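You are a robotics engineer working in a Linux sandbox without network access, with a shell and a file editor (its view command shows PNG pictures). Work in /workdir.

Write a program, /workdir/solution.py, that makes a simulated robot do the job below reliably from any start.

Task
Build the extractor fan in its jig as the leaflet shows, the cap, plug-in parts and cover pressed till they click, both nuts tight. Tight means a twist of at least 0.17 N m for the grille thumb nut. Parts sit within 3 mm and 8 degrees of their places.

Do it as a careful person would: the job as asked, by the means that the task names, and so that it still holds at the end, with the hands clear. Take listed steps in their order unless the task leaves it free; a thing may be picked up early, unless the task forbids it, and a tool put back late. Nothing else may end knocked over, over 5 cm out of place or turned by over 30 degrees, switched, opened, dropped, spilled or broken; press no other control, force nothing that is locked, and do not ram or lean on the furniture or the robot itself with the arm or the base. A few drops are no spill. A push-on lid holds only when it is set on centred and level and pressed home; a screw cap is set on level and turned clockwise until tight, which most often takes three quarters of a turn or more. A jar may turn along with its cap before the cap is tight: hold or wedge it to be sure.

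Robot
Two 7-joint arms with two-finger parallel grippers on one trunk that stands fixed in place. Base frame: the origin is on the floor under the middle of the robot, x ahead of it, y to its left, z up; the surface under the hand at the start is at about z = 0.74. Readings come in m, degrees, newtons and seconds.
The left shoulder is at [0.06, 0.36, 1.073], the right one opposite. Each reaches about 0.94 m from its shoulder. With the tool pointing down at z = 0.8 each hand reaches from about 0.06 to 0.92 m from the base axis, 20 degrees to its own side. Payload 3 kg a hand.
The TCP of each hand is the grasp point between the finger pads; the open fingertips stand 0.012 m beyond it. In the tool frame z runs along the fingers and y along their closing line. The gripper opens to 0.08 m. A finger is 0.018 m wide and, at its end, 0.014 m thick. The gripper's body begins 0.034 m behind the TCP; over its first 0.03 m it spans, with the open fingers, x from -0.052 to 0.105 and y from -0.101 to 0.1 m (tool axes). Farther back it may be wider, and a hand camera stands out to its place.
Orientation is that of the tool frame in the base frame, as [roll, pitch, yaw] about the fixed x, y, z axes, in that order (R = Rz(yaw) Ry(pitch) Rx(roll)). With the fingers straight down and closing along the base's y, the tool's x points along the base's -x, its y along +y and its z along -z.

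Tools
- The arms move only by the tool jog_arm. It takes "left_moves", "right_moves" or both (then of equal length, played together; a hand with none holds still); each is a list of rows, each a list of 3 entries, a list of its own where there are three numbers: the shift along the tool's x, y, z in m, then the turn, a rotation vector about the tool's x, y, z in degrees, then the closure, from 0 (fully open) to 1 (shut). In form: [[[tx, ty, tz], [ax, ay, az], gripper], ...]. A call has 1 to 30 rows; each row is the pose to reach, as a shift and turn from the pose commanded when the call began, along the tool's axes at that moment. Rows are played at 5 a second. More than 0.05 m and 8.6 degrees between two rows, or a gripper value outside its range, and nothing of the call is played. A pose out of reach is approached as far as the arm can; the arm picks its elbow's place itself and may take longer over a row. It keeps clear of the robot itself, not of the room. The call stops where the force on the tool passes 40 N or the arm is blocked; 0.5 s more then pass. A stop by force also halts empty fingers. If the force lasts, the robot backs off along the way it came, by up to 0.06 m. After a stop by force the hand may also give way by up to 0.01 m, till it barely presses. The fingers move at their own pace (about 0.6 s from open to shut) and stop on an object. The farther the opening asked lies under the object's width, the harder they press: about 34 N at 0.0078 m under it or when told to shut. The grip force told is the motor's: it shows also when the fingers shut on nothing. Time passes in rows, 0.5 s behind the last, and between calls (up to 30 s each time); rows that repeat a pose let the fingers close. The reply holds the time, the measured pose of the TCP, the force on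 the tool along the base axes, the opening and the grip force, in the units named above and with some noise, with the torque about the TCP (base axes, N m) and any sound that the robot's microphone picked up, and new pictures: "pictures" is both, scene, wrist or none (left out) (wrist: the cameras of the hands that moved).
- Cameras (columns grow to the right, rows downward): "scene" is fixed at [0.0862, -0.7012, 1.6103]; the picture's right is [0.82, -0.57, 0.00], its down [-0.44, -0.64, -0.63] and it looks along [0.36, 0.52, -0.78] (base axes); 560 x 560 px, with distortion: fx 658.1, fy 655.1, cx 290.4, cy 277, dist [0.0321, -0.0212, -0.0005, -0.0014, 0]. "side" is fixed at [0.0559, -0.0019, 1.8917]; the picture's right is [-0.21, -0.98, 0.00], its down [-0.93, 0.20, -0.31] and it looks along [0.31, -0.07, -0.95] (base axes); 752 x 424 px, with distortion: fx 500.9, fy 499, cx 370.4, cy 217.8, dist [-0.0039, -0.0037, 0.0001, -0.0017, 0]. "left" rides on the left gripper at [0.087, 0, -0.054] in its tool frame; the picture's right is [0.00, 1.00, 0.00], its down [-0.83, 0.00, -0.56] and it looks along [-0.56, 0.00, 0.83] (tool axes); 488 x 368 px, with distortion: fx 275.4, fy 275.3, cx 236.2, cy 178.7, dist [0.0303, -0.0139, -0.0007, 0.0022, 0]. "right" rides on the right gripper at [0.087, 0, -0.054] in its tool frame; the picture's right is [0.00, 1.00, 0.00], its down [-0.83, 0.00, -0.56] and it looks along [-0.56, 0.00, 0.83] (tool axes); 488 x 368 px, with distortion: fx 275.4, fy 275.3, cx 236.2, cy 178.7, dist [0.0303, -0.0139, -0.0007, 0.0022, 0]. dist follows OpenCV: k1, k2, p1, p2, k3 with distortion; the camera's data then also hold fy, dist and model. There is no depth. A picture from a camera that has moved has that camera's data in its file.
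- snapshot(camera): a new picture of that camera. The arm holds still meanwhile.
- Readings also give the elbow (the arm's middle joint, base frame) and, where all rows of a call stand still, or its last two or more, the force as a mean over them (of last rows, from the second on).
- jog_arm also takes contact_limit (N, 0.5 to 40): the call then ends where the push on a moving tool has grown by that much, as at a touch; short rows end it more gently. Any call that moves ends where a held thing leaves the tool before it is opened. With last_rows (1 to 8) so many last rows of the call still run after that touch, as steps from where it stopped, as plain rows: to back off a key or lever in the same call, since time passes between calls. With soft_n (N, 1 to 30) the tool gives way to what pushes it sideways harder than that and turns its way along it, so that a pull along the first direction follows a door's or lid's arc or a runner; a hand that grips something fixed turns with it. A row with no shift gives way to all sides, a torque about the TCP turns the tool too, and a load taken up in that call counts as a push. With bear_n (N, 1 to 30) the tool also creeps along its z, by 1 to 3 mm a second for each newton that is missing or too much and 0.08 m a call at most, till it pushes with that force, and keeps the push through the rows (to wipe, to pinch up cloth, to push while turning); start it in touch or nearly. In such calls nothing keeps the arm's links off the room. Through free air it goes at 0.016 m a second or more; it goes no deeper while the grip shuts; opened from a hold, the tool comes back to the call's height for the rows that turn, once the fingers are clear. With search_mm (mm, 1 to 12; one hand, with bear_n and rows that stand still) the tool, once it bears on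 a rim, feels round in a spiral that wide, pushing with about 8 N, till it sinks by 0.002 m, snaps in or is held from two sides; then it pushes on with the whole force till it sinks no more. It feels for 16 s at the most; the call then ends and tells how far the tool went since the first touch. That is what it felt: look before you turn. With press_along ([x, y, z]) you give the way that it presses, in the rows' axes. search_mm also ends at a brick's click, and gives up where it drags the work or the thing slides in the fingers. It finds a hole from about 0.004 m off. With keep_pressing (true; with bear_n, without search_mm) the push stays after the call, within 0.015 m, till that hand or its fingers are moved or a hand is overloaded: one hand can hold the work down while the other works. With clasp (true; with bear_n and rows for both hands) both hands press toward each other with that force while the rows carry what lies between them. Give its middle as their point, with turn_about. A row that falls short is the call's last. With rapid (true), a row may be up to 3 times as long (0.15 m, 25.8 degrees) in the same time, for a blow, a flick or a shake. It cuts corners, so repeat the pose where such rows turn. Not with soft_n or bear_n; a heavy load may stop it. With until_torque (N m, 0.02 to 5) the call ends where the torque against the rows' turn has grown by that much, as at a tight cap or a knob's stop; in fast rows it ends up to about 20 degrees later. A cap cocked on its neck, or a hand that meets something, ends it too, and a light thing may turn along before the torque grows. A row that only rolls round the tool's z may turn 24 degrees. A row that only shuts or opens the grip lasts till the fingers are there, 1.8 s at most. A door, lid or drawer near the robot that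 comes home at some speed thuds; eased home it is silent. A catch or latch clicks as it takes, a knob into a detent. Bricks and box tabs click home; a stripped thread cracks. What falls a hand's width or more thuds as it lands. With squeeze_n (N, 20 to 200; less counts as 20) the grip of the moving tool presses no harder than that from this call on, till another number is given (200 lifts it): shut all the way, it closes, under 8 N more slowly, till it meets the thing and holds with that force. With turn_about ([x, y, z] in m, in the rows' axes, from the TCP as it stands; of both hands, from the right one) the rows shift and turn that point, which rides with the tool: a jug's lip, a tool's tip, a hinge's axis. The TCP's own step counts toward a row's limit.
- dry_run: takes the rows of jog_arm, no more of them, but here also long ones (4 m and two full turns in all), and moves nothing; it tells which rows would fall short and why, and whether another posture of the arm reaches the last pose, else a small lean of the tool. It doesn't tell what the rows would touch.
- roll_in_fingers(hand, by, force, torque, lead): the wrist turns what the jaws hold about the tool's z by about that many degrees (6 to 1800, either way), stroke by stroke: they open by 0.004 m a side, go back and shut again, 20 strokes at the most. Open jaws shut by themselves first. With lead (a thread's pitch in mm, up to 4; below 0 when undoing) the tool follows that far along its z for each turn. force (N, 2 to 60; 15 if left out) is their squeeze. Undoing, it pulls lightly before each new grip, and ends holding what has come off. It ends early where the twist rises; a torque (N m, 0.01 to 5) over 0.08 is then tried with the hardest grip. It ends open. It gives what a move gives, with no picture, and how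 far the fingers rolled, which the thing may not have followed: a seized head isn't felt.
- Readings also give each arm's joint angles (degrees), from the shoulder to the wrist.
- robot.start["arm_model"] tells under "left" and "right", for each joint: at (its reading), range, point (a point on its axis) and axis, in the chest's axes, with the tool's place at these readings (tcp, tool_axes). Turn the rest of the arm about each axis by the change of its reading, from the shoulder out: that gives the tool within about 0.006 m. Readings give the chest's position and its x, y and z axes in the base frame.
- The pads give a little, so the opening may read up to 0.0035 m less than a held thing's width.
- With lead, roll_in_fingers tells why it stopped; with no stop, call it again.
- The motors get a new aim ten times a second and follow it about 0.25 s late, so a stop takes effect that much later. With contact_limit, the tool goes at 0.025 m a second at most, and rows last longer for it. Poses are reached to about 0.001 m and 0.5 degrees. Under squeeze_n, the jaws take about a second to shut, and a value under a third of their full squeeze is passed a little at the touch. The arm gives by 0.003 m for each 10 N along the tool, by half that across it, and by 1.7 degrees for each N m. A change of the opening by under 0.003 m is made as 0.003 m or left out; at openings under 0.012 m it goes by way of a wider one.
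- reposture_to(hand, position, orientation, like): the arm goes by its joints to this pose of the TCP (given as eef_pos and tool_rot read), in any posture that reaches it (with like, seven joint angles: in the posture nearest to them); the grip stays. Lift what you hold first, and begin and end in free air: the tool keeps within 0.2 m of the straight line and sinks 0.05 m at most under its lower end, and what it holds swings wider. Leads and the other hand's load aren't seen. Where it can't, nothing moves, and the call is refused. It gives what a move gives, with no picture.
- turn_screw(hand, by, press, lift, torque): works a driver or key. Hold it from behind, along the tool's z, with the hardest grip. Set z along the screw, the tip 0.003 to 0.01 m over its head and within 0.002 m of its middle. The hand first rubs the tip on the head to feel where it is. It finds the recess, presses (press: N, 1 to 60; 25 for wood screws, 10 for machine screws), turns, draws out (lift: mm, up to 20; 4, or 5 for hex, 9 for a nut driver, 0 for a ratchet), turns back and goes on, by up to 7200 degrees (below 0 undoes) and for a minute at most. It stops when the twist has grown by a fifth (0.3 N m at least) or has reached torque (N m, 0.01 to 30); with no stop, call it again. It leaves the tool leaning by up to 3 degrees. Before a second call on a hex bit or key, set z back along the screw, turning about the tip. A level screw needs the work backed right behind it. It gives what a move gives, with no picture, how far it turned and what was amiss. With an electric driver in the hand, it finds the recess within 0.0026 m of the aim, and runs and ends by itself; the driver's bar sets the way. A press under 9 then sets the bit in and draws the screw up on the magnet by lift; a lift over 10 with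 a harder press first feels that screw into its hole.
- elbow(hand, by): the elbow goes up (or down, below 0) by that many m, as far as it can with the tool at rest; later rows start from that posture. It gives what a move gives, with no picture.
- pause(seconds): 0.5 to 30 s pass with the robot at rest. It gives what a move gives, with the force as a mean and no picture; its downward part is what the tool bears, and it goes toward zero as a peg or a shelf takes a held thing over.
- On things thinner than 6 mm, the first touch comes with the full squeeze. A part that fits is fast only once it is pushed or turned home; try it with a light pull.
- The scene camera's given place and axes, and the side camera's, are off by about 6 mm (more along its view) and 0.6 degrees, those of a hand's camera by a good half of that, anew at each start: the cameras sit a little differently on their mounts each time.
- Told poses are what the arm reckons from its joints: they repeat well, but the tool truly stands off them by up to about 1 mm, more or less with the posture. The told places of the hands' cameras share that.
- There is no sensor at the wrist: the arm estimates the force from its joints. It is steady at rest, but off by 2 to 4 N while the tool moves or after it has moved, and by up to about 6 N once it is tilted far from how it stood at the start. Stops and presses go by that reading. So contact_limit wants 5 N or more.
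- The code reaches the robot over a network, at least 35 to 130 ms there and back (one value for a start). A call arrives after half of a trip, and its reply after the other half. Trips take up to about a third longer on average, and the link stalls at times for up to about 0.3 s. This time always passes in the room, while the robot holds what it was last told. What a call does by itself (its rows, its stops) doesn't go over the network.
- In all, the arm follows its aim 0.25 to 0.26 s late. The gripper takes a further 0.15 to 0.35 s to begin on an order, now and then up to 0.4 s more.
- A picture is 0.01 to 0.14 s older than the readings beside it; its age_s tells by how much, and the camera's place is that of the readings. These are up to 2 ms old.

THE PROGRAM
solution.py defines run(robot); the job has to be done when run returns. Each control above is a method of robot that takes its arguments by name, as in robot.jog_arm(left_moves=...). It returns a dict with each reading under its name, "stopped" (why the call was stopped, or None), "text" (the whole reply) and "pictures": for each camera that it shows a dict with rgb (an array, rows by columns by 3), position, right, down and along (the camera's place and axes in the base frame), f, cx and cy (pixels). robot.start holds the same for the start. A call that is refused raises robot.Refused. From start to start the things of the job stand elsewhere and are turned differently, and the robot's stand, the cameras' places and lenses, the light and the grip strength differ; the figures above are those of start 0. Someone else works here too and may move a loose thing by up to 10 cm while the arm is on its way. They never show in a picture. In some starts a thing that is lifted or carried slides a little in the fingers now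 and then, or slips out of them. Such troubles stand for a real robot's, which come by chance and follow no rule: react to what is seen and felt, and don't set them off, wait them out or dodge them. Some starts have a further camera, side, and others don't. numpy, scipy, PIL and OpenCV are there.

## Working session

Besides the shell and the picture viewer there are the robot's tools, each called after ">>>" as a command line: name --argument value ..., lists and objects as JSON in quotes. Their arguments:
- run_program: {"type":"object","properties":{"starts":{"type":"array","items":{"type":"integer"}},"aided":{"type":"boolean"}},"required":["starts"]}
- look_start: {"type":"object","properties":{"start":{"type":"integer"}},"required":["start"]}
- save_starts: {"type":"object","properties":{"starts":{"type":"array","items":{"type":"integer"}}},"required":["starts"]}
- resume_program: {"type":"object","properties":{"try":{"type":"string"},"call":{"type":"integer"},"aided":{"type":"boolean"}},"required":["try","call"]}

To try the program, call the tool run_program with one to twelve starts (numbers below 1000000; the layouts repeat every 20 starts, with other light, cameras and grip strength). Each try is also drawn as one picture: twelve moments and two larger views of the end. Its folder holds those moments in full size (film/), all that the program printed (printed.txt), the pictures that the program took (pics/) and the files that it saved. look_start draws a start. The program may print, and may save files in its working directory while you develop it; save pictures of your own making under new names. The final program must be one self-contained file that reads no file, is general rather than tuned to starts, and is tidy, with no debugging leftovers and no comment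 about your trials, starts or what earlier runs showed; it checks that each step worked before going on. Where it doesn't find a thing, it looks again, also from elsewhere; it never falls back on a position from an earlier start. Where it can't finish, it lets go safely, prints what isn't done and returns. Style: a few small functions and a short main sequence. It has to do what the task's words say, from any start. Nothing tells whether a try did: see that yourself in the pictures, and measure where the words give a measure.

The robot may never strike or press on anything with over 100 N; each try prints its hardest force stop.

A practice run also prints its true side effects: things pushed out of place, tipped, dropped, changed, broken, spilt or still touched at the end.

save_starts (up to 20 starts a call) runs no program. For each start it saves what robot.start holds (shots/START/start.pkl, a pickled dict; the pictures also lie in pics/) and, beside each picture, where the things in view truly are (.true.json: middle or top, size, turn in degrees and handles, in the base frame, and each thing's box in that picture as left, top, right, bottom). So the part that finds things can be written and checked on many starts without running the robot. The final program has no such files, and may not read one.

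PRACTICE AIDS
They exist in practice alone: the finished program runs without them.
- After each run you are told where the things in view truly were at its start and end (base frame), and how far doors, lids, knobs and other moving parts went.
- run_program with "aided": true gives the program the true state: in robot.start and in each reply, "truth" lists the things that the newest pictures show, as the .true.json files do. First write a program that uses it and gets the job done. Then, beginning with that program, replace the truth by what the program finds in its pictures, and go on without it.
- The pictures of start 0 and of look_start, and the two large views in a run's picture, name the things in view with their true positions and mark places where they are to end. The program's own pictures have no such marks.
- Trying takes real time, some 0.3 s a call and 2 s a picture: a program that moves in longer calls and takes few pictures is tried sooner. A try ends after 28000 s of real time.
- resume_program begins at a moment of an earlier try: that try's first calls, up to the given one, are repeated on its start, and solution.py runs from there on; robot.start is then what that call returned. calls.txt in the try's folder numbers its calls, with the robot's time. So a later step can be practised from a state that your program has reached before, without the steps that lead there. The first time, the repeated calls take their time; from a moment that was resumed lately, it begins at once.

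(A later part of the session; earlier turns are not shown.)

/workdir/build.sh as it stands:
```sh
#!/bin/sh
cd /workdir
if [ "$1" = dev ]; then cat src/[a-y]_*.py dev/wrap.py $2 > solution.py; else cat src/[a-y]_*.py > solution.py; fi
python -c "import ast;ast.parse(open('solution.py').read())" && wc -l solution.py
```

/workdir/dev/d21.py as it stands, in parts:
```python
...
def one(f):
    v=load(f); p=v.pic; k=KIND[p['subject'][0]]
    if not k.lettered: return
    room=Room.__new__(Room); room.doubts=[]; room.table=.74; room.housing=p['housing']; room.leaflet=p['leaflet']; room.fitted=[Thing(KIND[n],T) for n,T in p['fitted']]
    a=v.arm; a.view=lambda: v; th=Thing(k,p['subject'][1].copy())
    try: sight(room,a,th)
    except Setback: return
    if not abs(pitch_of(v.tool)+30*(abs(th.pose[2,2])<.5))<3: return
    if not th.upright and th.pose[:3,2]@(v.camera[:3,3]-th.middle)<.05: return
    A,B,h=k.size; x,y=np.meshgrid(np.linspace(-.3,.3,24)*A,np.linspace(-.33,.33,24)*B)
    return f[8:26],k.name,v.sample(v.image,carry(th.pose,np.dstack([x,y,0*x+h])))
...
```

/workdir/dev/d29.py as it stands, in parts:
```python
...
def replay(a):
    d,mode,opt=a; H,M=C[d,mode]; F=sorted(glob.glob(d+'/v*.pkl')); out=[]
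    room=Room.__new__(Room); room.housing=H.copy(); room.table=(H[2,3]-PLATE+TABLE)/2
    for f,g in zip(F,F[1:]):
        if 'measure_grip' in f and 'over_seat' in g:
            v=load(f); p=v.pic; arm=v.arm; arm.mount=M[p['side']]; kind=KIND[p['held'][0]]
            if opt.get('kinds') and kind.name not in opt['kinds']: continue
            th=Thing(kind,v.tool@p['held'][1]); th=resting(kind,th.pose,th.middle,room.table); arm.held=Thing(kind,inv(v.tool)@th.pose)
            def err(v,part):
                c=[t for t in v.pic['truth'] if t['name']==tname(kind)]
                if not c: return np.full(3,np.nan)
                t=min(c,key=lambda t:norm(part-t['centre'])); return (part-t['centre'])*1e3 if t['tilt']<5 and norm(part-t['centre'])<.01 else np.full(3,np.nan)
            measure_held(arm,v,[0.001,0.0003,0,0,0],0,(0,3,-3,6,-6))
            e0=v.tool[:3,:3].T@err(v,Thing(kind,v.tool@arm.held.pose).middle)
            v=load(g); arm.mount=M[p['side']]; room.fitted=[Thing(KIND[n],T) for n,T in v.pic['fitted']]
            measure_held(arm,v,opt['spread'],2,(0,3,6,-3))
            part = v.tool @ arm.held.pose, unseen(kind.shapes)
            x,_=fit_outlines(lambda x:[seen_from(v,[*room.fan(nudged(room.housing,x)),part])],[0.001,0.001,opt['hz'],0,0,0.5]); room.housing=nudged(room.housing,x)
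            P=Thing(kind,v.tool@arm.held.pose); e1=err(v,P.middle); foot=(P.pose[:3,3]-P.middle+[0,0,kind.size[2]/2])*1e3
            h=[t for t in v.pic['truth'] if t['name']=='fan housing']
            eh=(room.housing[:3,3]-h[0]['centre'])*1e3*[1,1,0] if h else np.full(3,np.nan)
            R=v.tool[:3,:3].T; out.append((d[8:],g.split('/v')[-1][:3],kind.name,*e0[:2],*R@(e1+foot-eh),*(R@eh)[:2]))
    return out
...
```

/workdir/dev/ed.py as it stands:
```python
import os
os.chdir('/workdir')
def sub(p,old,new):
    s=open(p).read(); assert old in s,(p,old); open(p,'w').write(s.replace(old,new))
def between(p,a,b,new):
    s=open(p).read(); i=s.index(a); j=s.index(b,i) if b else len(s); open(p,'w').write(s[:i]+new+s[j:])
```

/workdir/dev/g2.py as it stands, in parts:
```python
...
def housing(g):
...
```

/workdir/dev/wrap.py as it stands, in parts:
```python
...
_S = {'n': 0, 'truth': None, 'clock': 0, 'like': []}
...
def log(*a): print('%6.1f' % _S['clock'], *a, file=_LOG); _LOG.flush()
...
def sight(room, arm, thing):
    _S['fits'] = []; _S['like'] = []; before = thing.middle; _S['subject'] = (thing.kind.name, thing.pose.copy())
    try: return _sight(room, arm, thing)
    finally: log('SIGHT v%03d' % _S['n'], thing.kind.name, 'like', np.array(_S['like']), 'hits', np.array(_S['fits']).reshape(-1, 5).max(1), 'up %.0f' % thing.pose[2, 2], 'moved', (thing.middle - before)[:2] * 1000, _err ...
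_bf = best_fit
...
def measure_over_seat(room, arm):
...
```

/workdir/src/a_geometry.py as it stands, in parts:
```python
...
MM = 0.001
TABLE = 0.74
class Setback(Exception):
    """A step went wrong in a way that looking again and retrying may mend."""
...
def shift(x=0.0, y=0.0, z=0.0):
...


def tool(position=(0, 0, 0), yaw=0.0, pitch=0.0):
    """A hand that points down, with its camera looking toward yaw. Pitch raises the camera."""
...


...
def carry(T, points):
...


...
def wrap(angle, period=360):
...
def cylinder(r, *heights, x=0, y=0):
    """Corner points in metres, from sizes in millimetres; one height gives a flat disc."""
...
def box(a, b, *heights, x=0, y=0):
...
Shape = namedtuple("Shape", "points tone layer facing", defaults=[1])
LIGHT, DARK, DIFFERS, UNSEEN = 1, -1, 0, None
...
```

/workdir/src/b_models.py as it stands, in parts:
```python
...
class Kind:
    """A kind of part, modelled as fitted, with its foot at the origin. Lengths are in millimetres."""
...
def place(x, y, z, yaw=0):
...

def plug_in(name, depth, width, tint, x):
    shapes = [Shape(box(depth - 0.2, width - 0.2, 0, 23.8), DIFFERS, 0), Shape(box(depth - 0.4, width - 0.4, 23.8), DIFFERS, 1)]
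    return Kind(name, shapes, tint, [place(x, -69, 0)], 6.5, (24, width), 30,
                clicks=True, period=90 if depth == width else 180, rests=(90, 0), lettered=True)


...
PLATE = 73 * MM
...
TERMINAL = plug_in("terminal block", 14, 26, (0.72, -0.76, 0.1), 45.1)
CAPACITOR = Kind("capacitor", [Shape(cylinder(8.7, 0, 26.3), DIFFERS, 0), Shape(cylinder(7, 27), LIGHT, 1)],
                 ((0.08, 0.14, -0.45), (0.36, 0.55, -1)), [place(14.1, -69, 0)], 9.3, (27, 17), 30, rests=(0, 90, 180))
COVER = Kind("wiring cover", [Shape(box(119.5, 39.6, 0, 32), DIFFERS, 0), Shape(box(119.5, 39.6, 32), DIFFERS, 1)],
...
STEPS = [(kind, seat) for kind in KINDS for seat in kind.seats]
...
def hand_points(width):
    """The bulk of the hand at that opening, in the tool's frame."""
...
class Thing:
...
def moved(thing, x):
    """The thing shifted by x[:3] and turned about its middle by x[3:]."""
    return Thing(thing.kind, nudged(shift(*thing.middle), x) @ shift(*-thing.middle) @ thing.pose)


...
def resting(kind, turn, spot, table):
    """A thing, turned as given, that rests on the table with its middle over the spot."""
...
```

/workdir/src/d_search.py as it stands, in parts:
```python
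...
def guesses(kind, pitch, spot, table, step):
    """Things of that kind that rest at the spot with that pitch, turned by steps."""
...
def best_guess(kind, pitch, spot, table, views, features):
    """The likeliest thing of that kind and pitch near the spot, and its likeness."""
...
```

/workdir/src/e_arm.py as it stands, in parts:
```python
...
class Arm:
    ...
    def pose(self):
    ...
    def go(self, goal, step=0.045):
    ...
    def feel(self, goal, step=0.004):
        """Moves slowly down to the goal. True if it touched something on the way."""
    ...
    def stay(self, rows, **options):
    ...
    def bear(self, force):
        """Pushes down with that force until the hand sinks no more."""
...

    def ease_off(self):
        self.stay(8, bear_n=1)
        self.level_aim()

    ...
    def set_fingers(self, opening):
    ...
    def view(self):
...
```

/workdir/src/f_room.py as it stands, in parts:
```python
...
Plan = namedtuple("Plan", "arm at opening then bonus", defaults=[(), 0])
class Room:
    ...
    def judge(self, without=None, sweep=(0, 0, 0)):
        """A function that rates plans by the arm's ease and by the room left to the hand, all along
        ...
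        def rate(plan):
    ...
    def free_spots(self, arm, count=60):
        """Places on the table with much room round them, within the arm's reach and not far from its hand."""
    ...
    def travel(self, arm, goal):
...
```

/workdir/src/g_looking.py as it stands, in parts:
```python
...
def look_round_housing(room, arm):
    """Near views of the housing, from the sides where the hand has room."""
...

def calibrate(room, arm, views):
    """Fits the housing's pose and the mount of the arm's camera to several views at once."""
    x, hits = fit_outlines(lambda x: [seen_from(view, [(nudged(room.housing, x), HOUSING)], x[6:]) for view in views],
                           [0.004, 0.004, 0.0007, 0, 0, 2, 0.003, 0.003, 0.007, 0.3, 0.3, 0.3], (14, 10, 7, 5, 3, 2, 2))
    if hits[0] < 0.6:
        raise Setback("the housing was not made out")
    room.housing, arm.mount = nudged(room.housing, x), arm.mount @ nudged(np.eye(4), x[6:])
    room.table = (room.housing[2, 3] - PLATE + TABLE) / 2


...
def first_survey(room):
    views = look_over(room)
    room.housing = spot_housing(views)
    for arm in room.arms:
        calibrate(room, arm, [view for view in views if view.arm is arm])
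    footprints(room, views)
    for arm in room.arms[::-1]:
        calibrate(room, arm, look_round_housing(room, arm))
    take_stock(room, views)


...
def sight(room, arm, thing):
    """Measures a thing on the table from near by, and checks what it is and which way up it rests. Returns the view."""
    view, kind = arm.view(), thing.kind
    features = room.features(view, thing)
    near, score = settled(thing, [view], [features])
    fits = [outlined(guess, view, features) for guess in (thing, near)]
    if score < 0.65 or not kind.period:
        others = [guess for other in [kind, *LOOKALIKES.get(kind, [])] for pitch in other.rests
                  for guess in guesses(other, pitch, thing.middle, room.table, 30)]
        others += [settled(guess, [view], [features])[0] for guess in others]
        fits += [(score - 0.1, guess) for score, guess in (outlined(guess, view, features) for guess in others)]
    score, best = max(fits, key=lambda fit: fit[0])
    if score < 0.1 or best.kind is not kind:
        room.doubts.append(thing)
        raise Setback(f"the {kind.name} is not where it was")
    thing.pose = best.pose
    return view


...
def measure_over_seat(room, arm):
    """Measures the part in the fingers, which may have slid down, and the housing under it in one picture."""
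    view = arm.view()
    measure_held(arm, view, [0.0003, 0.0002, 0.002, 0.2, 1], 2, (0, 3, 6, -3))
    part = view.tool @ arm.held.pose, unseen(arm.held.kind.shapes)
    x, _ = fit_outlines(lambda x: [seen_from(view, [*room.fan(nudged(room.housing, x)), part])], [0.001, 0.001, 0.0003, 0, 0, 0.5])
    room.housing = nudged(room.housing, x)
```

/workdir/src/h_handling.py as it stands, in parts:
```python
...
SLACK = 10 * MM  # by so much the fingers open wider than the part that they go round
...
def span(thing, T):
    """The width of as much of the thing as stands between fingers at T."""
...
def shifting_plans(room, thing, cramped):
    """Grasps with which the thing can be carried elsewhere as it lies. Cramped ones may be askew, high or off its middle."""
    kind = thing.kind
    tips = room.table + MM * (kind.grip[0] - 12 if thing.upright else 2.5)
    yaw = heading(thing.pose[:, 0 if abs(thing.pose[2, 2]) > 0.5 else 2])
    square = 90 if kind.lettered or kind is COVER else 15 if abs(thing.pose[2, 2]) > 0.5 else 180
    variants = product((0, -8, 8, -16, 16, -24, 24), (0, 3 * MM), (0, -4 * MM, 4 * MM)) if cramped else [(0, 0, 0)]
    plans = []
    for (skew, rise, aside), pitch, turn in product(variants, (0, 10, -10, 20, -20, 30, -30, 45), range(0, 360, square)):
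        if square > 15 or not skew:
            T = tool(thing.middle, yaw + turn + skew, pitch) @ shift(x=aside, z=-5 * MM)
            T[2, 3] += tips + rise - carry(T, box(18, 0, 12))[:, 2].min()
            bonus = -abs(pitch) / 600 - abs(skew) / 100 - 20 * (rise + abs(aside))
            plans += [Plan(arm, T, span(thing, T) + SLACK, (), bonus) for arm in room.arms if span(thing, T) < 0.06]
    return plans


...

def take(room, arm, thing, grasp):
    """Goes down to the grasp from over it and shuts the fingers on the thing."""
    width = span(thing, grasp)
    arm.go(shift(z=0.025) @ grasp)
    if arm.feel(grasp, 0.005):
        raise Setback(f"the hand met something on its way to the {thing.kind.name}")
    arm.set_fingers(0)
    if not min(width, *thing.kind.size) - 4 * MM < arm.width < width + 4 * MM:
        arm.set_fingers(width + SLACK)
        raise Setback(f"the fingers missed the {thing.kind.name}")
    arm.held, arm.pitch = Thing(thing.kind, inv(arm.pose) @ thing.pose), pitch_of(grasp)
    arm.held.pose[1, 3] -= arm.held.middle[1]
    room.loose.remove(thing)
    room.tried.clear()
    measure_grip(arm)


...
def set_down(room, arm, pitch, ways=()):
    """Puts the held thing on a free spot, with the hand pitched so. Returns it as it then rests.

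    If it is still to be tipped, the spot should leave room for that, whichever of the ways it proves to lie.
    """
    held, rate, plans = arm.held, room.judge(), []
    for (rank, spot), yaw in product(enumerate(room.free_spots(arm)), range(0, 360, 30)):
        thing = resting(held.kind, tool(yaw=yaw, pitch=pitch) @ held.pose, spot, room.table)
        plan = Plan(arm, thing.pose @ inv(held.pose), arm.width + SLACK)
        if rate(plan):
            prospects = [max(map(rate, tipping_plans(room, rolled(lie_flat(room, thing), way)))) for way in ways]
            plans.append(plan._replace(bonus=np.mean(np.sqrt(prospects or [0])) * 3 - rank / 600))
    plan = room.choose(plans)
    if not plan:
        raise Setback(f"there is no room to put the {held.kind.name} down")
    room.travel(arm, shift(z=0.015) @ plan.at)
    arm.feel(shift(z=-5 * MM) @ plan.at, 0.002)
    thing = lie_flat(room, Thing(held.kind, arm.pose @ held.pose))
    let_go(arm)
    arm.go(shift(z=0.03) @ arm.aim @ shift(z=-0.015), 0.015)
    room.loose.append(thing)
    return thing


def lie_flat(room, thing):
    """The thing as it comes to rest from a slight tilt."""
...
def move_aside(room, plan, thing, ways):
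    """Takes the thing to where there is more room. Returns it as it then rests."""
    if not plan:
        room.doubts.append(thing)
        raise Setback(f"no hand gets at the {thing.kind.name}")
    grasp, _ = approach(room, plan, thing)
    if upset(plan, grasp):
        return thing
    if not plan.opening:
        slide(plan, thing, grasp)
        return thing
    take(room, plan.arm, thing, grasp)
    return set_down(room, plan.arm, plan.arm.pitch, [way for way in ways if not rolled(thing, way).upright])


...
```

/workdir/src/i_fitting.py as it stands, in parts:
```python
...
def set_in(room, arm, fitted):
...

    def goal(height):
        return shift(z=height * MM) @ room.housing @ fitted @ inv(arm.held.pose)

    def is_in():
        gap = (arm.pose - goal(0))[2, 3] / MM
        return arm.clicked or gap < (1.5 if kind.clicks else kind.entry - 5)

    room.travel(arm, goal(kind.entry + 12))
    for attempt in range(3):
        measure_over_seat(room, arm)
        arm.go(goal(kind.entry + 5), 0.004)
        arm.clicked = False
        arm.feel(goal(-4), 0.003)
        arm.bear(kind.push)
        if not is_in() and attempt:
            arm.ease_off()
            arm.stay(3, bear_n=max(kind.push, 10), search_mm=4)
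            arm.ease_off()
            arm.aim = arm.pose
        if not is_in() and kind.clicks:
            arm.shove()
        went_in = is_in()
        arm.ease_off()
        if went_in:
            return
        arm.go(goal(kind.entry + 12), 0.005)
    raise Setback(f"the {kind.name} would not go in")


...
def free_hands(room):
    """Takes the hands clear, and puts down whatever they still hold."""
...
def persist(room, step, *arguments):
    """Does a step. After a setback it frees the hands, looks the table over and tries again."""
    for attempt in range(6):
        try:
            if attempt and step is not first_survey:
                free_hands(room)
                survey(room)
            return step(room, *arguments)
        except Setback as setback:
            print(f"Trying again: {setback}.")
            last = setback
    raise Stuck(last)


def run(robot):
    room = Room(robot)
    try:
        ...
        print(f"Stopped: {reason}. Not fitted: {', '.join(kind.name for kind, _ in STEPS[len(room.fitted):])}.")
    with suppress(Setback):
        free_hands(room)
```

```bash
cd /workdir && cat > dev/e40.py <<'EOF'
from ed import *
sub('src/g_looking.py','if score < 0.1 or','if score < -0.05 or')
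between('src/b_models.py','def plug_in','    return Kind(name','''def plug_in(name, depth, width, tint, x):
    core = box(depth - 1.8, width - 1.8, 0, 24)
    shapes = [Shape(np.r_[box(depth, width, 0.9, 23.1), core], DIFFERS, 0), Shape(box(depth, width, 23.1), DIFFERS, 1), Shape(core[4:], DIFFERS, 1)]
''')
sub('src/b_models.py','[Shape(cylinder(8.7, 0, 26.3), DIFFERS, 0), Shape(cylinder(7, 27), LIGHT, 1)]','[Shape(np.r_[cylinder(9, 1.2, 25.4), cylinder(7.8, 0, 26.6)], DIFFERS, 0), Shape(cylinder(7.2, 27.4), LIGHT, 1)]')
sub('src/b_models.py','place(14.1, -69, 0)','place(13.9, -69, 0)')
sub('src/g_looking.py','[0.004, 0.004, 0.0007, 0, 0, 2, 0.003','[0.004, 0.004, 0, 0, 0, 2, 0.003')
sub('src/g_looking.py','    room.table = (room.housing[2, 3] - PLATE + TABLE) / 2\n','')
sub('src/g_looking.py','calibrate(room, arm, look_round_housing(room, arm))','calibrate(room, arm, views + look_round_housing(room, arm))')
sub('src/g_looking.py','calibrate(room, arm, [view for view in views if view.arm is arm])','calibrate(room, arm, views)')
sub('src/g_looking.py','''mount of the arm's camera to several views at once."""
''','''mount of the arm's camera to all its views at once."""
    views = [view for view in views if view.arm is arm]
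''')
sub('src/g_looking.py','[0.0003, 0.0002, 0.002, 0.2, 1], 2','[0, 0.0002, 0.002, 0, 0], 2')
sub('src/g_looking.py','[0.001, 0.001, 0.0003, 0, 0, 0.5]','[0.001, 0.001, 0, 0, 0, 0.5]')
EOF
cd dev && python e40.py && cd .. && grep -n "table" src/*.py | grep -v '"""' | cut -c1-190
```

```text
src/b_models.py:10:    tint: tuple          # log red and blue over green, and log brightness over the table's; or several such
src/b_models.py:19:    rests: tuple = (0,)  # pitches at which it can rest on the table, the most usual first
src/b_models.py:146:def resting(kind, turn, spot, table):
src/b_models.py:149:    thing.pose[:3, 3] += [*(spot[:2] - thing.middle[:2]), table - carry(thing.pose, kind.points)[:, 2].min()]
src/d_search.py:58:    table = paint(np.zeros(solid.shape, "u1"), GRID[labels == 1 + np.argmax(stats[1:, 4])], 1) > 0
src/d_search.py:59:    return solid & (count > 1) & (grown(np.uint8(~table), 5) == 0), table
src/d_search.py:126:def guesses(kind, pitch, spot, table, step):
src/d_search.py:129:    return [resting(kind, pose(pitch=pitch, yaw=yaw), spot, table) for yaw in turns]
src/d_search.py:132:def best_guess(kind, pitch, spot, table, views, features):
src/d_search.py:134:    things = guesses(kind, pitch, spot, table, 5 if kind in (GRILLE, COVER) else 15)
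src/d_search.py:139:def name_parts(found, wanted, views, features, table, doubts):
src/d_search.py:150:                thing, score = best_guess(kind, pitch, patch.mean(0), table, views, features)
src/f_room.py:9:# An arm, the hand's pose at the table, its opening there, any poses that it must reach next, and what else speaks for it.
src/f_room.py:16:        self.housing = self.table = self.leaflet = self.extent = None
src/f_room.py:20:        self.offsets = cycle((0, 0.04, -0.04, 0.08))  # of the places from which the table is looked over
src/f_room.py:51:            (relief == 0, 0.03), (relief < self.table + 0.05, 0), (self.extent, 0.04))])
src/f_room.py:59:        floors = np.array([np.maximum(grown(relief, margin / CELL) + margin, self.table + 0.5 * MM) for margin in MARGINS])
src/g_looking.py:38:    solid, room.extent = carve(views, [view.features() for view in views], room.table + 9 * MM)
src/g_looking.py:51:    room.loose, others = name_parts(found, wanted, views, [room.features(view) for view in views], room.table, room.doubts)
src/g_looking.py:52:    room.clutter = [np.c_[patch, np.full(len(patch), room.table + 0.03)] for patch in others if len(patch) > 40]
src/g_looking.py:87:                  for guess in guesses(other, pitch, thing.middle, room.table, 30)]
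src/h_handling.py:3:# ---------------------------------------------------------------- handling parts on the table
src/h_handling.py:31:        T = tool([*(foot + lead * end)[:2], max(room.table + 16.5 * MM, foot[2] + 5 * MM)], heading(-end), -30)
src/h_handling.py:39:    tips = room.table + MM * (kind.grip[0] - 12 if thing.upright else 2.5)
src/h_handling.py:108:        thing = resting(held.kind, tool(yaw=yaw, pitch=pitch) @ held.pose, spot, room.table)
src/h_handling.py:129:    return resting(thing.kind, level, Thing(thing.kind, level).middle, room.table)
```

```bash
cd /workdir && cat > dev/e41.py <<'EOF'
from ed import *
import re
sub('src/b_models.py','def resting(kind, turn, spot, table):','def resting(kind, turn, spot):')
sub('src/b_models.py','), table - carry(','), TABLE - carry(')
sub('src/d_search.py','def guesses(kind, pitch, spot, table, step)','def guesses(kind, pitch, spot, step)')
sub('src/d_search.py','yaw=yaw), spot, table)','yaw=yaw), spot)')
sub('src/d_search.py','def best_guess(kind, pitch, spot, table, views','def best_guess(kind, pitch, spot, views')
sub('src/d_search.py','guesses(kind, pitch, spot, table, 5','guesses(kind, pitch, spot, 5')
sub('src/d_search.py','views, features, table, doubts','views, features, doubts')
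sub('src/d_search.py','patch.mean(0), table, views','patch.mean(0), views')
sub('src/f_room.py','self.housing = self.table = self.leaflet','self.housing = self.leaflet')
sub('src/f_room.py','self.table','TABLE')
sub('src/g_looking.py','for view in views], room.table, room.doubts','for view in views], room.doubts')
sub('src/g_looking.py','thing.middle, room.table, 30','thing.middle, 30')
sub('src/g_looking.py','room.table','TABLE')
sub('src/h_handling.py','spot, room.table)','spot)')
sub('src/h_handling.py','.middle, room.table)','.middle)')
sub('src/h_handling.py','room.table','TABLE')
sub('src/h_handling.py','lie_flat(room, ','lie_flat(')
EOF
cd dev && python e41.py; cat show.py; cat d14.py; grep -n "no room" ../runs/027_start122/log.txt | head -3; n=$(grep -n "no room" ../runs/027_start122/log.txt | head -1 | cut -d: -f1); sed -n "$((n-14)),$((n+1))p" ../runs/027_start122/log.txt | cut -c1-200
```

```text
from lib import *
KIND={k.name:k for k in KINDS}
def panel(f,z=3,crop=420):
    v=load(f); p=v.pic; room=Room.__new__(Room); room.doubts=[]; room.table=.74; room.housing=p['housing']; room.leaflet=p['leaflet']; room.fitted=[Thing(KIND[n],T) for n,T in p['fitted']]; room.loose=[Thing(KIND[n],T) for n,T in p['loose']]
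    a=v.arm; a.view=lambda: v
    if 'grip' in f:
        a.held=Thing(KIND[p['held'][0]],p['held'][1].copy()); measure_grip(a); B=[(v.tool@a.held.pose,a.held.kind.shapes)]; only=0
    elif 'measure' in f:
        a.held=Thing(KIND[p['held'][0]],p['held'][1].copy()); measure_over_seat(room,a)
        B=[*room.fan(room.housing),(v.tool@a.held.pose,a.held.kind.shapes)]; only=len(B)-1
    else:
        th=Thing(KIND[p['subject'][0]],p['subject'][1].copy())
        try: sight(room,a,th)
        except Setback as e: print(f,e)
        B=[th.body]; only=0
    return draw(*seen_from(v,B),z=z,crop=crop,only=only)
if __name__=='__main__':
    d=glob.glob('../runs/'+sys.argv[1]+'*')[0]
    mont([panel(glob.glob(d+'/v%03d*'%int(n))[0]) for n in sys.argv[2:]],4,'v/a.png',1,True,sys.argv[2:])
from show import *
import multiprocessing as mp, lib
cv2.setNumThreads(1)
G=sight.__globals__
def one(f):
    v=load(f); p=v.pic; room=Room.__new__(Room); room.doubts=[]; room.table=.74; room.housing=p['housing']; room.leaflet=p['leaflet']; room.fitted=[Thing(KIND[n],T) for n,T in p['fitted']]
    a=v.arm; a.view=lambda: v
    th=Thing(KIND[p['subject'][0]],p['subject'][1].copy()); th.pose=resting(th.kind,th.pose,th.middle,.74).pose; P0=th.pose.copy(); m0=th.middle
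    H=[]
    fo=G['outlined']
    def spy(*a):
        r=fo(*a); H.append(r); return r
    G['outlined']=spy; t0=time.time()
    try: sight(room,a,th); ok=True
    except Setback: ok=False
    G['outlined']=fo
    c=[t for t in p['truth'] or [] if t['name']==tname(th.kind)]
    t=min(c,key=lambda t:norm(th.middle-t['centre'])) if c else None
    err=norm((th.middle-t['centre'])[:2])*1e3 if t else -1
    S=np.array([s for s,_ in H]); S[2:]-=.1; b=H[S.argmax()][1]
    diff=np.array([g.kind is not b.kind or g.pose[:3,2]@b.pose[:3,2]<.7 for _,g in H])
    return dict(f=f[8:26],kind=th.kind.name,ok=ok,err=err,S=S.max(),margin=S.max()-(S[diff].max() if diff.any() else -1),turn=norm(rotation_vector(th.pose@inv(P0))),up0=P0[2,2],up=th.pose[2,2],tilt=t and t['tilt'],t=time.time()-t0,bk=b.kind.name,lettered=th.kind.lettered)
if __name__=='__main__':
    fs=[f for a in sys.argv[1:] for f in sorted(glob.glob('../runs/%s*/v*sight.pkl'%a))]
    with mp.Pool(2) as p: R=p.map(one,fs)
    pickle.dump(R,open('v/sights.pkl','wb'))
    for r in R:
        wrong=r['tilt'] is not None and not r['lettered'] and r['kind']!='spacer' and abs(np.cos(np.radians(r['tilt']))-r['up'])>.5
        if not r['ok'] or r['err']>3 or r['S']<.35 or r['turn']>15 or (r['margin']<.08 and r['kind']!='spacer') or wrong:
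            print(r['f'][:3]+r['f'][9:],r['kind'][:7],'' if r['ok'] else 'NO '+r['bk'][:7],'err %.1f S %.2f m %.2f turn %.0f'%(r['err'],r['S'],r['margin'],r['turn']),'up %.0f>%.0f'%(r['up0'],r['up']),r['tilt'],'WRONG'*bool(wrong))
    print(len(R),np.mean([r['t'] for r in R]),max(r['t'] for r in R))
1147:1745.9 SETBACK Setback there is no room to put the thumb nut down
1155:1752.1 FAILED thumb nut there is no room to put the thumb nut down
1201:    raise Setback(f"there is no room to put the {held.kind.name} down")
1735.9 SIGHT v199 thumb nut like [0.61 0.61 0.65 0.6 ] hits [0.66 0.44 0.44 0.38 0.36 0.52] up -1 moved [ 7.01 17.94] err [ 5.2 18.7  1.1] yaw -5.0 tilt 0
1735.9 PLAN fetch 8 None None 
1735.9 PLAN way_aside 384 right [531.85 -96.8  758.53] twist 8 pitch -30 ease 1.00 bonus -0.05 
1737.5    . r follow<go<route              [ 524.1 -114.5  845. ] [180.0, 29.7, -104.8] w34.2 F [-0.9, -0.7, -0.3] miss [-0.4 -0.  -0.9] q [-30  29  54 142  24   3 -82] 
1738.5    . r follow<route<approach        [532.1 -97.2 846.1] [180.0, 30.1, -98.4] w34.2 F [0.3, 0.5, -1.6] miss [ 0.2 -0.4  0.2] q [-27  31  52 138  21   8 -84] 
1739.4    . r follow<go<route              [531.5 -96.2 803. ] [179.9, 30.2, -98.3] w34.2 F [-1.3, 0.2, -1.2] miss [-0.4  0.6 -0.5] q [-23  38  47 137  18   3 -85] 
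1740.2    . r stay<view<sight              [531.5 -96.6 803. ] [179.9, 30.2, -98.4] w34.2 F [-0.8, 0.3, -1.6] miss [-0.3  0.1 -0.4] q [-23  38  47 137  18   3 -85] 
1740.2 SIGHT v200 thumb nut like [0.52 0.56 0.55 0.55] hits [0.41 0.33 0.67 0.42 0.5  0.44] up -1 moved [-4.67 -9.7 ] err [0.5 9.  1.1] yaw -5.0 tilt 0
1741.6    . r follow<go<take               [ 527.6 -106.2  783.7] [-179.9, 30.0, -85.3] w34.2 F [-1.0, 0.3, 0.5] miss [-0.1  0.3  0.2] q [-25  41  46 134  11  11 -94] 
1743.4    . r feel<take<move_aside         [ 527.5 -106.8  758. ] [-180.0, 30.1, -85.5] w34.2 F [-0.5, 0.3, -0.9] miss [-0.2 -0.3 -0.5] q [-23  44  43 133  10   8 -94] 
1745.0    . r stay<set_fingers<take        [ 527.7 -106.8  758.1] [-180.0, 30.1, -85.5] w23.5 F [-0.5, 0.2, -0.9] miss [-0.  -0.3 -0.4] q [-22  44  43 133  10   8 -94] 
1745.9    . r stay<view<measure_grip       [ 527.6 -106.8  758.1] [-180.0, 30.1, -85.5] w23.5 F [-0.6, 0.2, -1.0] miss [-0.1 -0.3 -0.4] q [-22  44  43 133  10   8 -94] 
1745.9 GRIP v201 thumb nut [-3.99 -0.01  0.  ] hit 0.5 err [-1.9 12.4  3.1] yaw -4.0 tilt 0
1745.9 PLAN set_down 0 None None 
1745.9 SETBACK Setback there is no room to put the thumb nut down
1747.1    . r follow<go<route              [ 527.6 -107.3  815.9] [-180.0, 30.0, -85.5] w23.5 F [0.3, -0.7, -2.6] miss [-0.1 -0.8 -0.1] q [-27  35  49 136  14  14 -94] 
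```

```bash
cd /workdir && cat > dev/d30.py <<'EOF'
import sys,glob,re,collections,numpy as np
W=collections.defaultdict(list)
for a in sys.argv[1:]:
  for f in sorted(glob.glob('runs/%s*/log.txt'%a)):
    w=None;g=None
    for l in open(f):
        m=re.search(r'measure_grip.* w([\d.]+) ',l)
        if m: w=float(m.group(1))
        m=re.search(r'HAND (v\d+) (.*) housing',l)
        if m and w: W[m.group(2)].append(w); w=None
for k,v in W.items(): print(k,len(v),np.percentile(v,[0,5,50,95,100]).round(1))
EOF
python dev/d30.py 025 026 027
```

```text
motor 18 [5.8 5.9 5.9 6.1 6.1]
impeller 18 [27.1 27.2 28.4 29.  29. ]
shaft cap 18 [16.  17.5 18.7 19.3 20.2]
damp sensor 17 [14.9 15.  15.2 15.2 15.3]
timer module 16 [22.9 23.  23.1 23.3 23.3]
terminal block 16 [25.  25.  25.2 25.3 25.3]
capacitor 14 [16.5 16.6 16.7 17.  17. ]
wiring cover 16 [39.2 39.3 39.5 40.  40. ]
spacer 32 [14.  14.1 14.7 15.1 15.2]
grille 16 [32.6 32.6 32.8 33.  33. ]
thumb nut 30 [23.5 23.5 23.8 24.2 24.2]
```

```bash
cd /workdir && cat > dev/e42.py <<'EOF'
from ed import *
between('src/h_handling.py','def take(','    arm.held, arm.pitch =','''def take(room, arm, thing, grasp, to_fit=False):
    """Goes down to the grasp from over it and shuts the fingers on the thing. To be fitted, it must be of just the right width."""
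    kind, width = thing.kind, span(thing, grasp)
    low, high = MM * (kind.grip[1] + np.array([-2.5, 2.5])) if to_fit else (min(width, *kind.size) - 4 * MM, width + 4 * MM)
    arm.go(shift(z=0.025) @ grasp)
    if arm.feel(grasp, 0.005):
        raise Setback(f"the hand met something on its way to the {kind.name}")
    arm.set_fingers(0)
    if not low < arm.width < high:
        arm.set_fingers(width + SLACK)
        room.doubts.append(thing)
        raise Setback(f"the fingers missed the {kind.name}")
''')
sub('src/h_handling.py','arm.held, arm.pitch = Thing(thing.kind, inv','arm.held, arm.pitch = Thing(kind, inv')
sub('src/h_handling.py','''            take(room, plan.arm, thing, grasp)
            if thing.upright''','''            take(room, plan.arm, thing, grasp, thing.upright)
            if thing.upright''')
between('src/h_handling.py','    held, rate, plans = arm.held','        if rate(plan):','''    held, rate, plans = arm.held, room.judge(), []
    rest = resting(held.kind, tool(pitch=pitch) @ held.pose, np.zeros(2)).pose
    hand = rest @ inv(held.pose)
    hand[2, 3] += TABLE + MM - carry(hand, hand_points(arm.width + SLACK))[:, 2].min(initial=TABLE + MM)
    for (rank, spot), yaw in product(enumerate(room.free_spots(arm)), range(0, 360, 30)):
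        there = pose([*spot, 0], yaw=yaw)
        thing, plan = Thing(held.kind, there @ rest), Plan(arm, there @ hand, arm.width + SLACK)
''')
sub('src/h_handling.py','(0, -4 * MM, 4 * MM))','MM * np.array([0, -4, 4, -7, 7]))')
sub('src/i_fitting.py','for attempt in range(6):','for attempt in range(10):')
sub('src/i_fitting.py','with suppress(Setback):\n        free_hands','with suppress(Setback, robot.Refused):\n        free_hands')
between('src/i_fitting.py','    def is_in():','    raise Setback(f"the {kind.name} would','''    room.travel(arm, goal(kind.entry + 12))
    for attempt in range(3):
        measure_over_seat(room, arm)
        arm.go(goal(kind.entry + 5), 0.004)
        arm.clicked = False
        arm.feel(goal(-4), 0.003)
        if attempt:
            arm.search(max(kind.push, 10))
        arm.bear(kind.push)
        went_in = arm.clicked or not kind.clicks and (arm.pose - goal(kind.entry - 5))[2, 3] < 0
        arm.ease_off()
        if went_in:
            return
        arm.go(goal(kind.entry + 12), 0.005)
''')
sub('src/e_arm.py','    def ease_off(self):','''    def search(self, force):
        """Feels round for the hole on whose rim the held part stands, and pushes it in."""
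        self.stay(3, bear_n=force, search_mm=4)
        self.ease_off()
        self.aim = self.pose

    def ease_off(self):''')
sub('dev/wrap.py',"""'like', np.array(_S['like']), 'hits', np.array(_S['fits']).reshape(-1, 5).max(1), """,""""'like %.2f n %d' % (_S['like'][0], len(_S['like'])), 'hits', np.array(_S['fits']).reshape(-1, 5).max(1)[:2], """.lstrip('"'))
sub('dev/d14.py','th.middle,.74)','th.middle)')
sub('dev/d29.py','th.middle,room.table)','th.middle)')
EOF
cd dev && python e42.py && cd .. && grep -n "SIGHT" dev/wrap.py && ./build.sh dev && cd dev && (time OMP_NUM_THREADS=1 python d14.py 026 027) 2>&1 | tail -50
```

```text
64:    finally: log('SIGHT v%03d' % _S['n'], thing.kind.name, 'like %.2f n %d' % (_S['like'][0], len(_S['like'])), 'hits', np.array(_S['fits']).reshape(-1, 5).max(1)[:2], 'up %.0f' % thing.pose[2, 2], 'moved', (thing.middle - before)[:2] * 1000, _err(thing))
1436 solution.py
027121/v100_ shaft c NO spacer err 367.2 S 0.62 m 0.42 turn 0 up 0>0 171 WRONG
027121/v101_ shaft c NO spacer err 365.5 S 0.66 m 0.39 turn 0 up -0>-0 171 WRONG
027121/v102_ shaft c NO spacer err 363.1 S 0.73 m 0.35 turn 0 up -0>-0 171 WRONG
027121/v148_ wiring   err 1.8 S 0.17 m 1.17 turn 0 up 1>1 0 
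027121/v151_ wiring   err 1.1 S 0.33 m 1.33 turn 8 up 1>1 0 
027121/v205_ thumb n  err 1.4 S 0.33 m 0.41 turn 0 up 1>1 0 
027122/v040_ motor NO motor err 55.6 S -0.42 m 0.47 turn 0 up 1>1 0 
027122/v053_ motor  err 0.5 S 0.32 m 0.61 turn 0 up 1>1 0 
027122/v056_ impelle  err 0.4 S 0.34 m 1.34 turn 0 up 1>1 0 
027122/v075_ shaft c  err 2.9 S 0.20 m 0.05 turn 0 up 1>1 90 WRONG
027122/v088_ shaft c NO spacer err 444.5 S 0.76 m 0.33 turn 0 up 1>1 90 WRONG
027122/v091_ damp se  err 1.2 S 0.31 m 1.31 turn 1 up -0>-0 90 
027122/v142_ termina  err 1.6 S 0.32 m 0.09 turn 1 up -0>-0 90 
027122/v145_ termina  err 1.6 S 0.44 m 0.02 turn 89 up 0>0 90 
027122/v146_ termina  err 3.3 S 0.24 m 0.10 turn 0 up -0>-0 90 
027122/v199_ thumb n  err 2.4 S 0.24 m 0.35 turn 0 up 1>1 0 
027122/v200_ thumb n NO thumb n err 19.4 S -0.16 m 0.08 turn 0 up -1>-1 0 WRONG
027123/v063_ shaft c  err 0.9 S 0.78 m 0.24 turn 149 up 1>0 90 
027123/v159_ termina  err 3.6 S 0.63 m 1.63 turn 13 up -0>-0 90 
027124/v106_ timer m  err 3.7 S 1.28 m 2.28 turn 3 up 0>0 90 
027124/v112_ termina  err 1.5 S 0.71 m 0.40 turn 93 up 0>0 90 
027124/v133_ capacit  err 1.9 S 0.63 m 0.37 turn 167 up 0>0 90 
027125/v061_ shaft c  err -1.0 S 0.17 m 0.07 turn 0 up 1>1 None 
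027125/v075_ shaft c  err 0.7 S 0.98 m 0.28 turn 180 up 1>-1 180 
027125/v089_ shaft c  err 1.2 S 0.62 m 0.44 turn 180 up 1>-1 180 
027125/v106_ shaft c  err -1.0 S 1.11 m 0.36 turn 180 up 1>-1 None 
027125/v107_ shaft c  err -1.0 S 1.00 m 0.60 turn 180 up -1>-1 None 
027125/v121_ timer m  err 1.4 S 0.57 m 0.03 turn 180 up -0>0 90 
027125/v141_ timer m  err 2.5 S 0.32 m 0.27 turn 120 up 0>1 0 
027125/v146_ termina  err 1.2 S 0.56 m 0.01 turn 88 up 0>0 90 
027125/v148_ termina  err 0.0 S 0.62 m 0.00 turn 91 up 0>0 90 
027125/v152_ termina  err 1.3 S 0.62 m 0.02 turn 91 up -0>0 90 
027125/v174_ capacit  err 1.6 S 0.80 m 0.02 turn 122 up 1>0 90 
027125/v223_ capacit  err 1.3 S 0.54 m 0.35 turn 122 up 1>0 90 
027126/v081_ termina  err 0.4 S 0.75 m 0.00 turn 89 up -0>0 90 
027126/v105_ capacit  err 1.2 S 0.34 m 0.19 turn 0 up 1>1 0 
027126/v121_ capacit NO capacit err 73.6 S -0.48 m 0.10 turn 0 up 0>0 90 
027126/v134_ capacit  err 0.9 S 0.67 m 0.15 turn 178 up 0>0 90 
027126/v148_ capacit NO capacit err 38.0 S -0.48 m 0.10 turn 0 up 0>0 90 
027126/v161_ capacit  err 0.1 S 0.45 m 0.05 turn 1 up 0>0 90 
027126/v162_ capacit  err 0.8 S 1.05 m 0.31 turn 176 up 0>0 90 
027126/v175_ capacit  err 1.1 S 1.12 m 0.32 turn 179 up 0>0 90 
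027126/v177_ capacit  err 1.8 S 0.55 m 0.42 turn 157 up -0>0 90 
027127/v102_ timer m  err 1.0 S 0.35 m 0.22 turn 0 up 1>1 0 
027127/v137_ capacit  err 0.8 S 0.74 m 0.06 turn 115 up 1>0 90 
490 1.0086608190925754 2.645216464996338

real	4m18.834s
user	8m10.884s
sys	0m1.419s
```

```bash
cd /workdir && cat > dev/x4.py <<'EOF'


# ======== experiment: plug-ins only, aim errors injected, search first ========
STEPS[:] = STEPS[3:7] + STEPS[:3] + STEPS[7:]
def set_in(room, arm, fitted):
    kind = arm.held.kind; rng = _S['rng']
    def goal(height):
        return shift(z=height * MM) @ room.housing @ fitted @ inv(arm.held.pose)
    room.travel(arm, goal(kind.entry + 12))
    for attempt in range(3):
        measure_over_seat(room, arm)
        d = np.array([rng.uniform(-2.8, 2.8), rng.uniform(-1.5, 1.5)]) * (attempt == 0)
        log('INJECT', d)
        D = shift(*d * MM)
        arm.go(goal(kind.entry + 5) @ D, 0.004)
        arm.clicked = False
        arm.feel(goal(-4) @ D, 0.003)
        arm.search(max(kind.push, 10))
        arm.bear(kind.push)
        went_in = arm.clicked or not kind.clicks and (arm.pose - goal(kind.entry - 5))[2, 3] < 0
        arm.ease_off()
        if went_in:
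            return
        arm.go(goal(kind.entry + 12), 0.005)
    raise Setback(f"the {kind.name} would not go in")

def run(robot):
    room = Room(robot)
    _S['rng'] = np.random.default_rng(int(robot.start['right_eef_pos'][0] * 1e4))
    try:
        persist(room, first_survey)
        for kind, seat in STEPS[:4]:
            persist(room, fit_part, kind, seat)
        free_hands(room)
    except Exception: log('CRASH', _tb.format_exc()); raise
EOF
./build.sh dev dev/x4.py
```

```text
1471 solution.py
```

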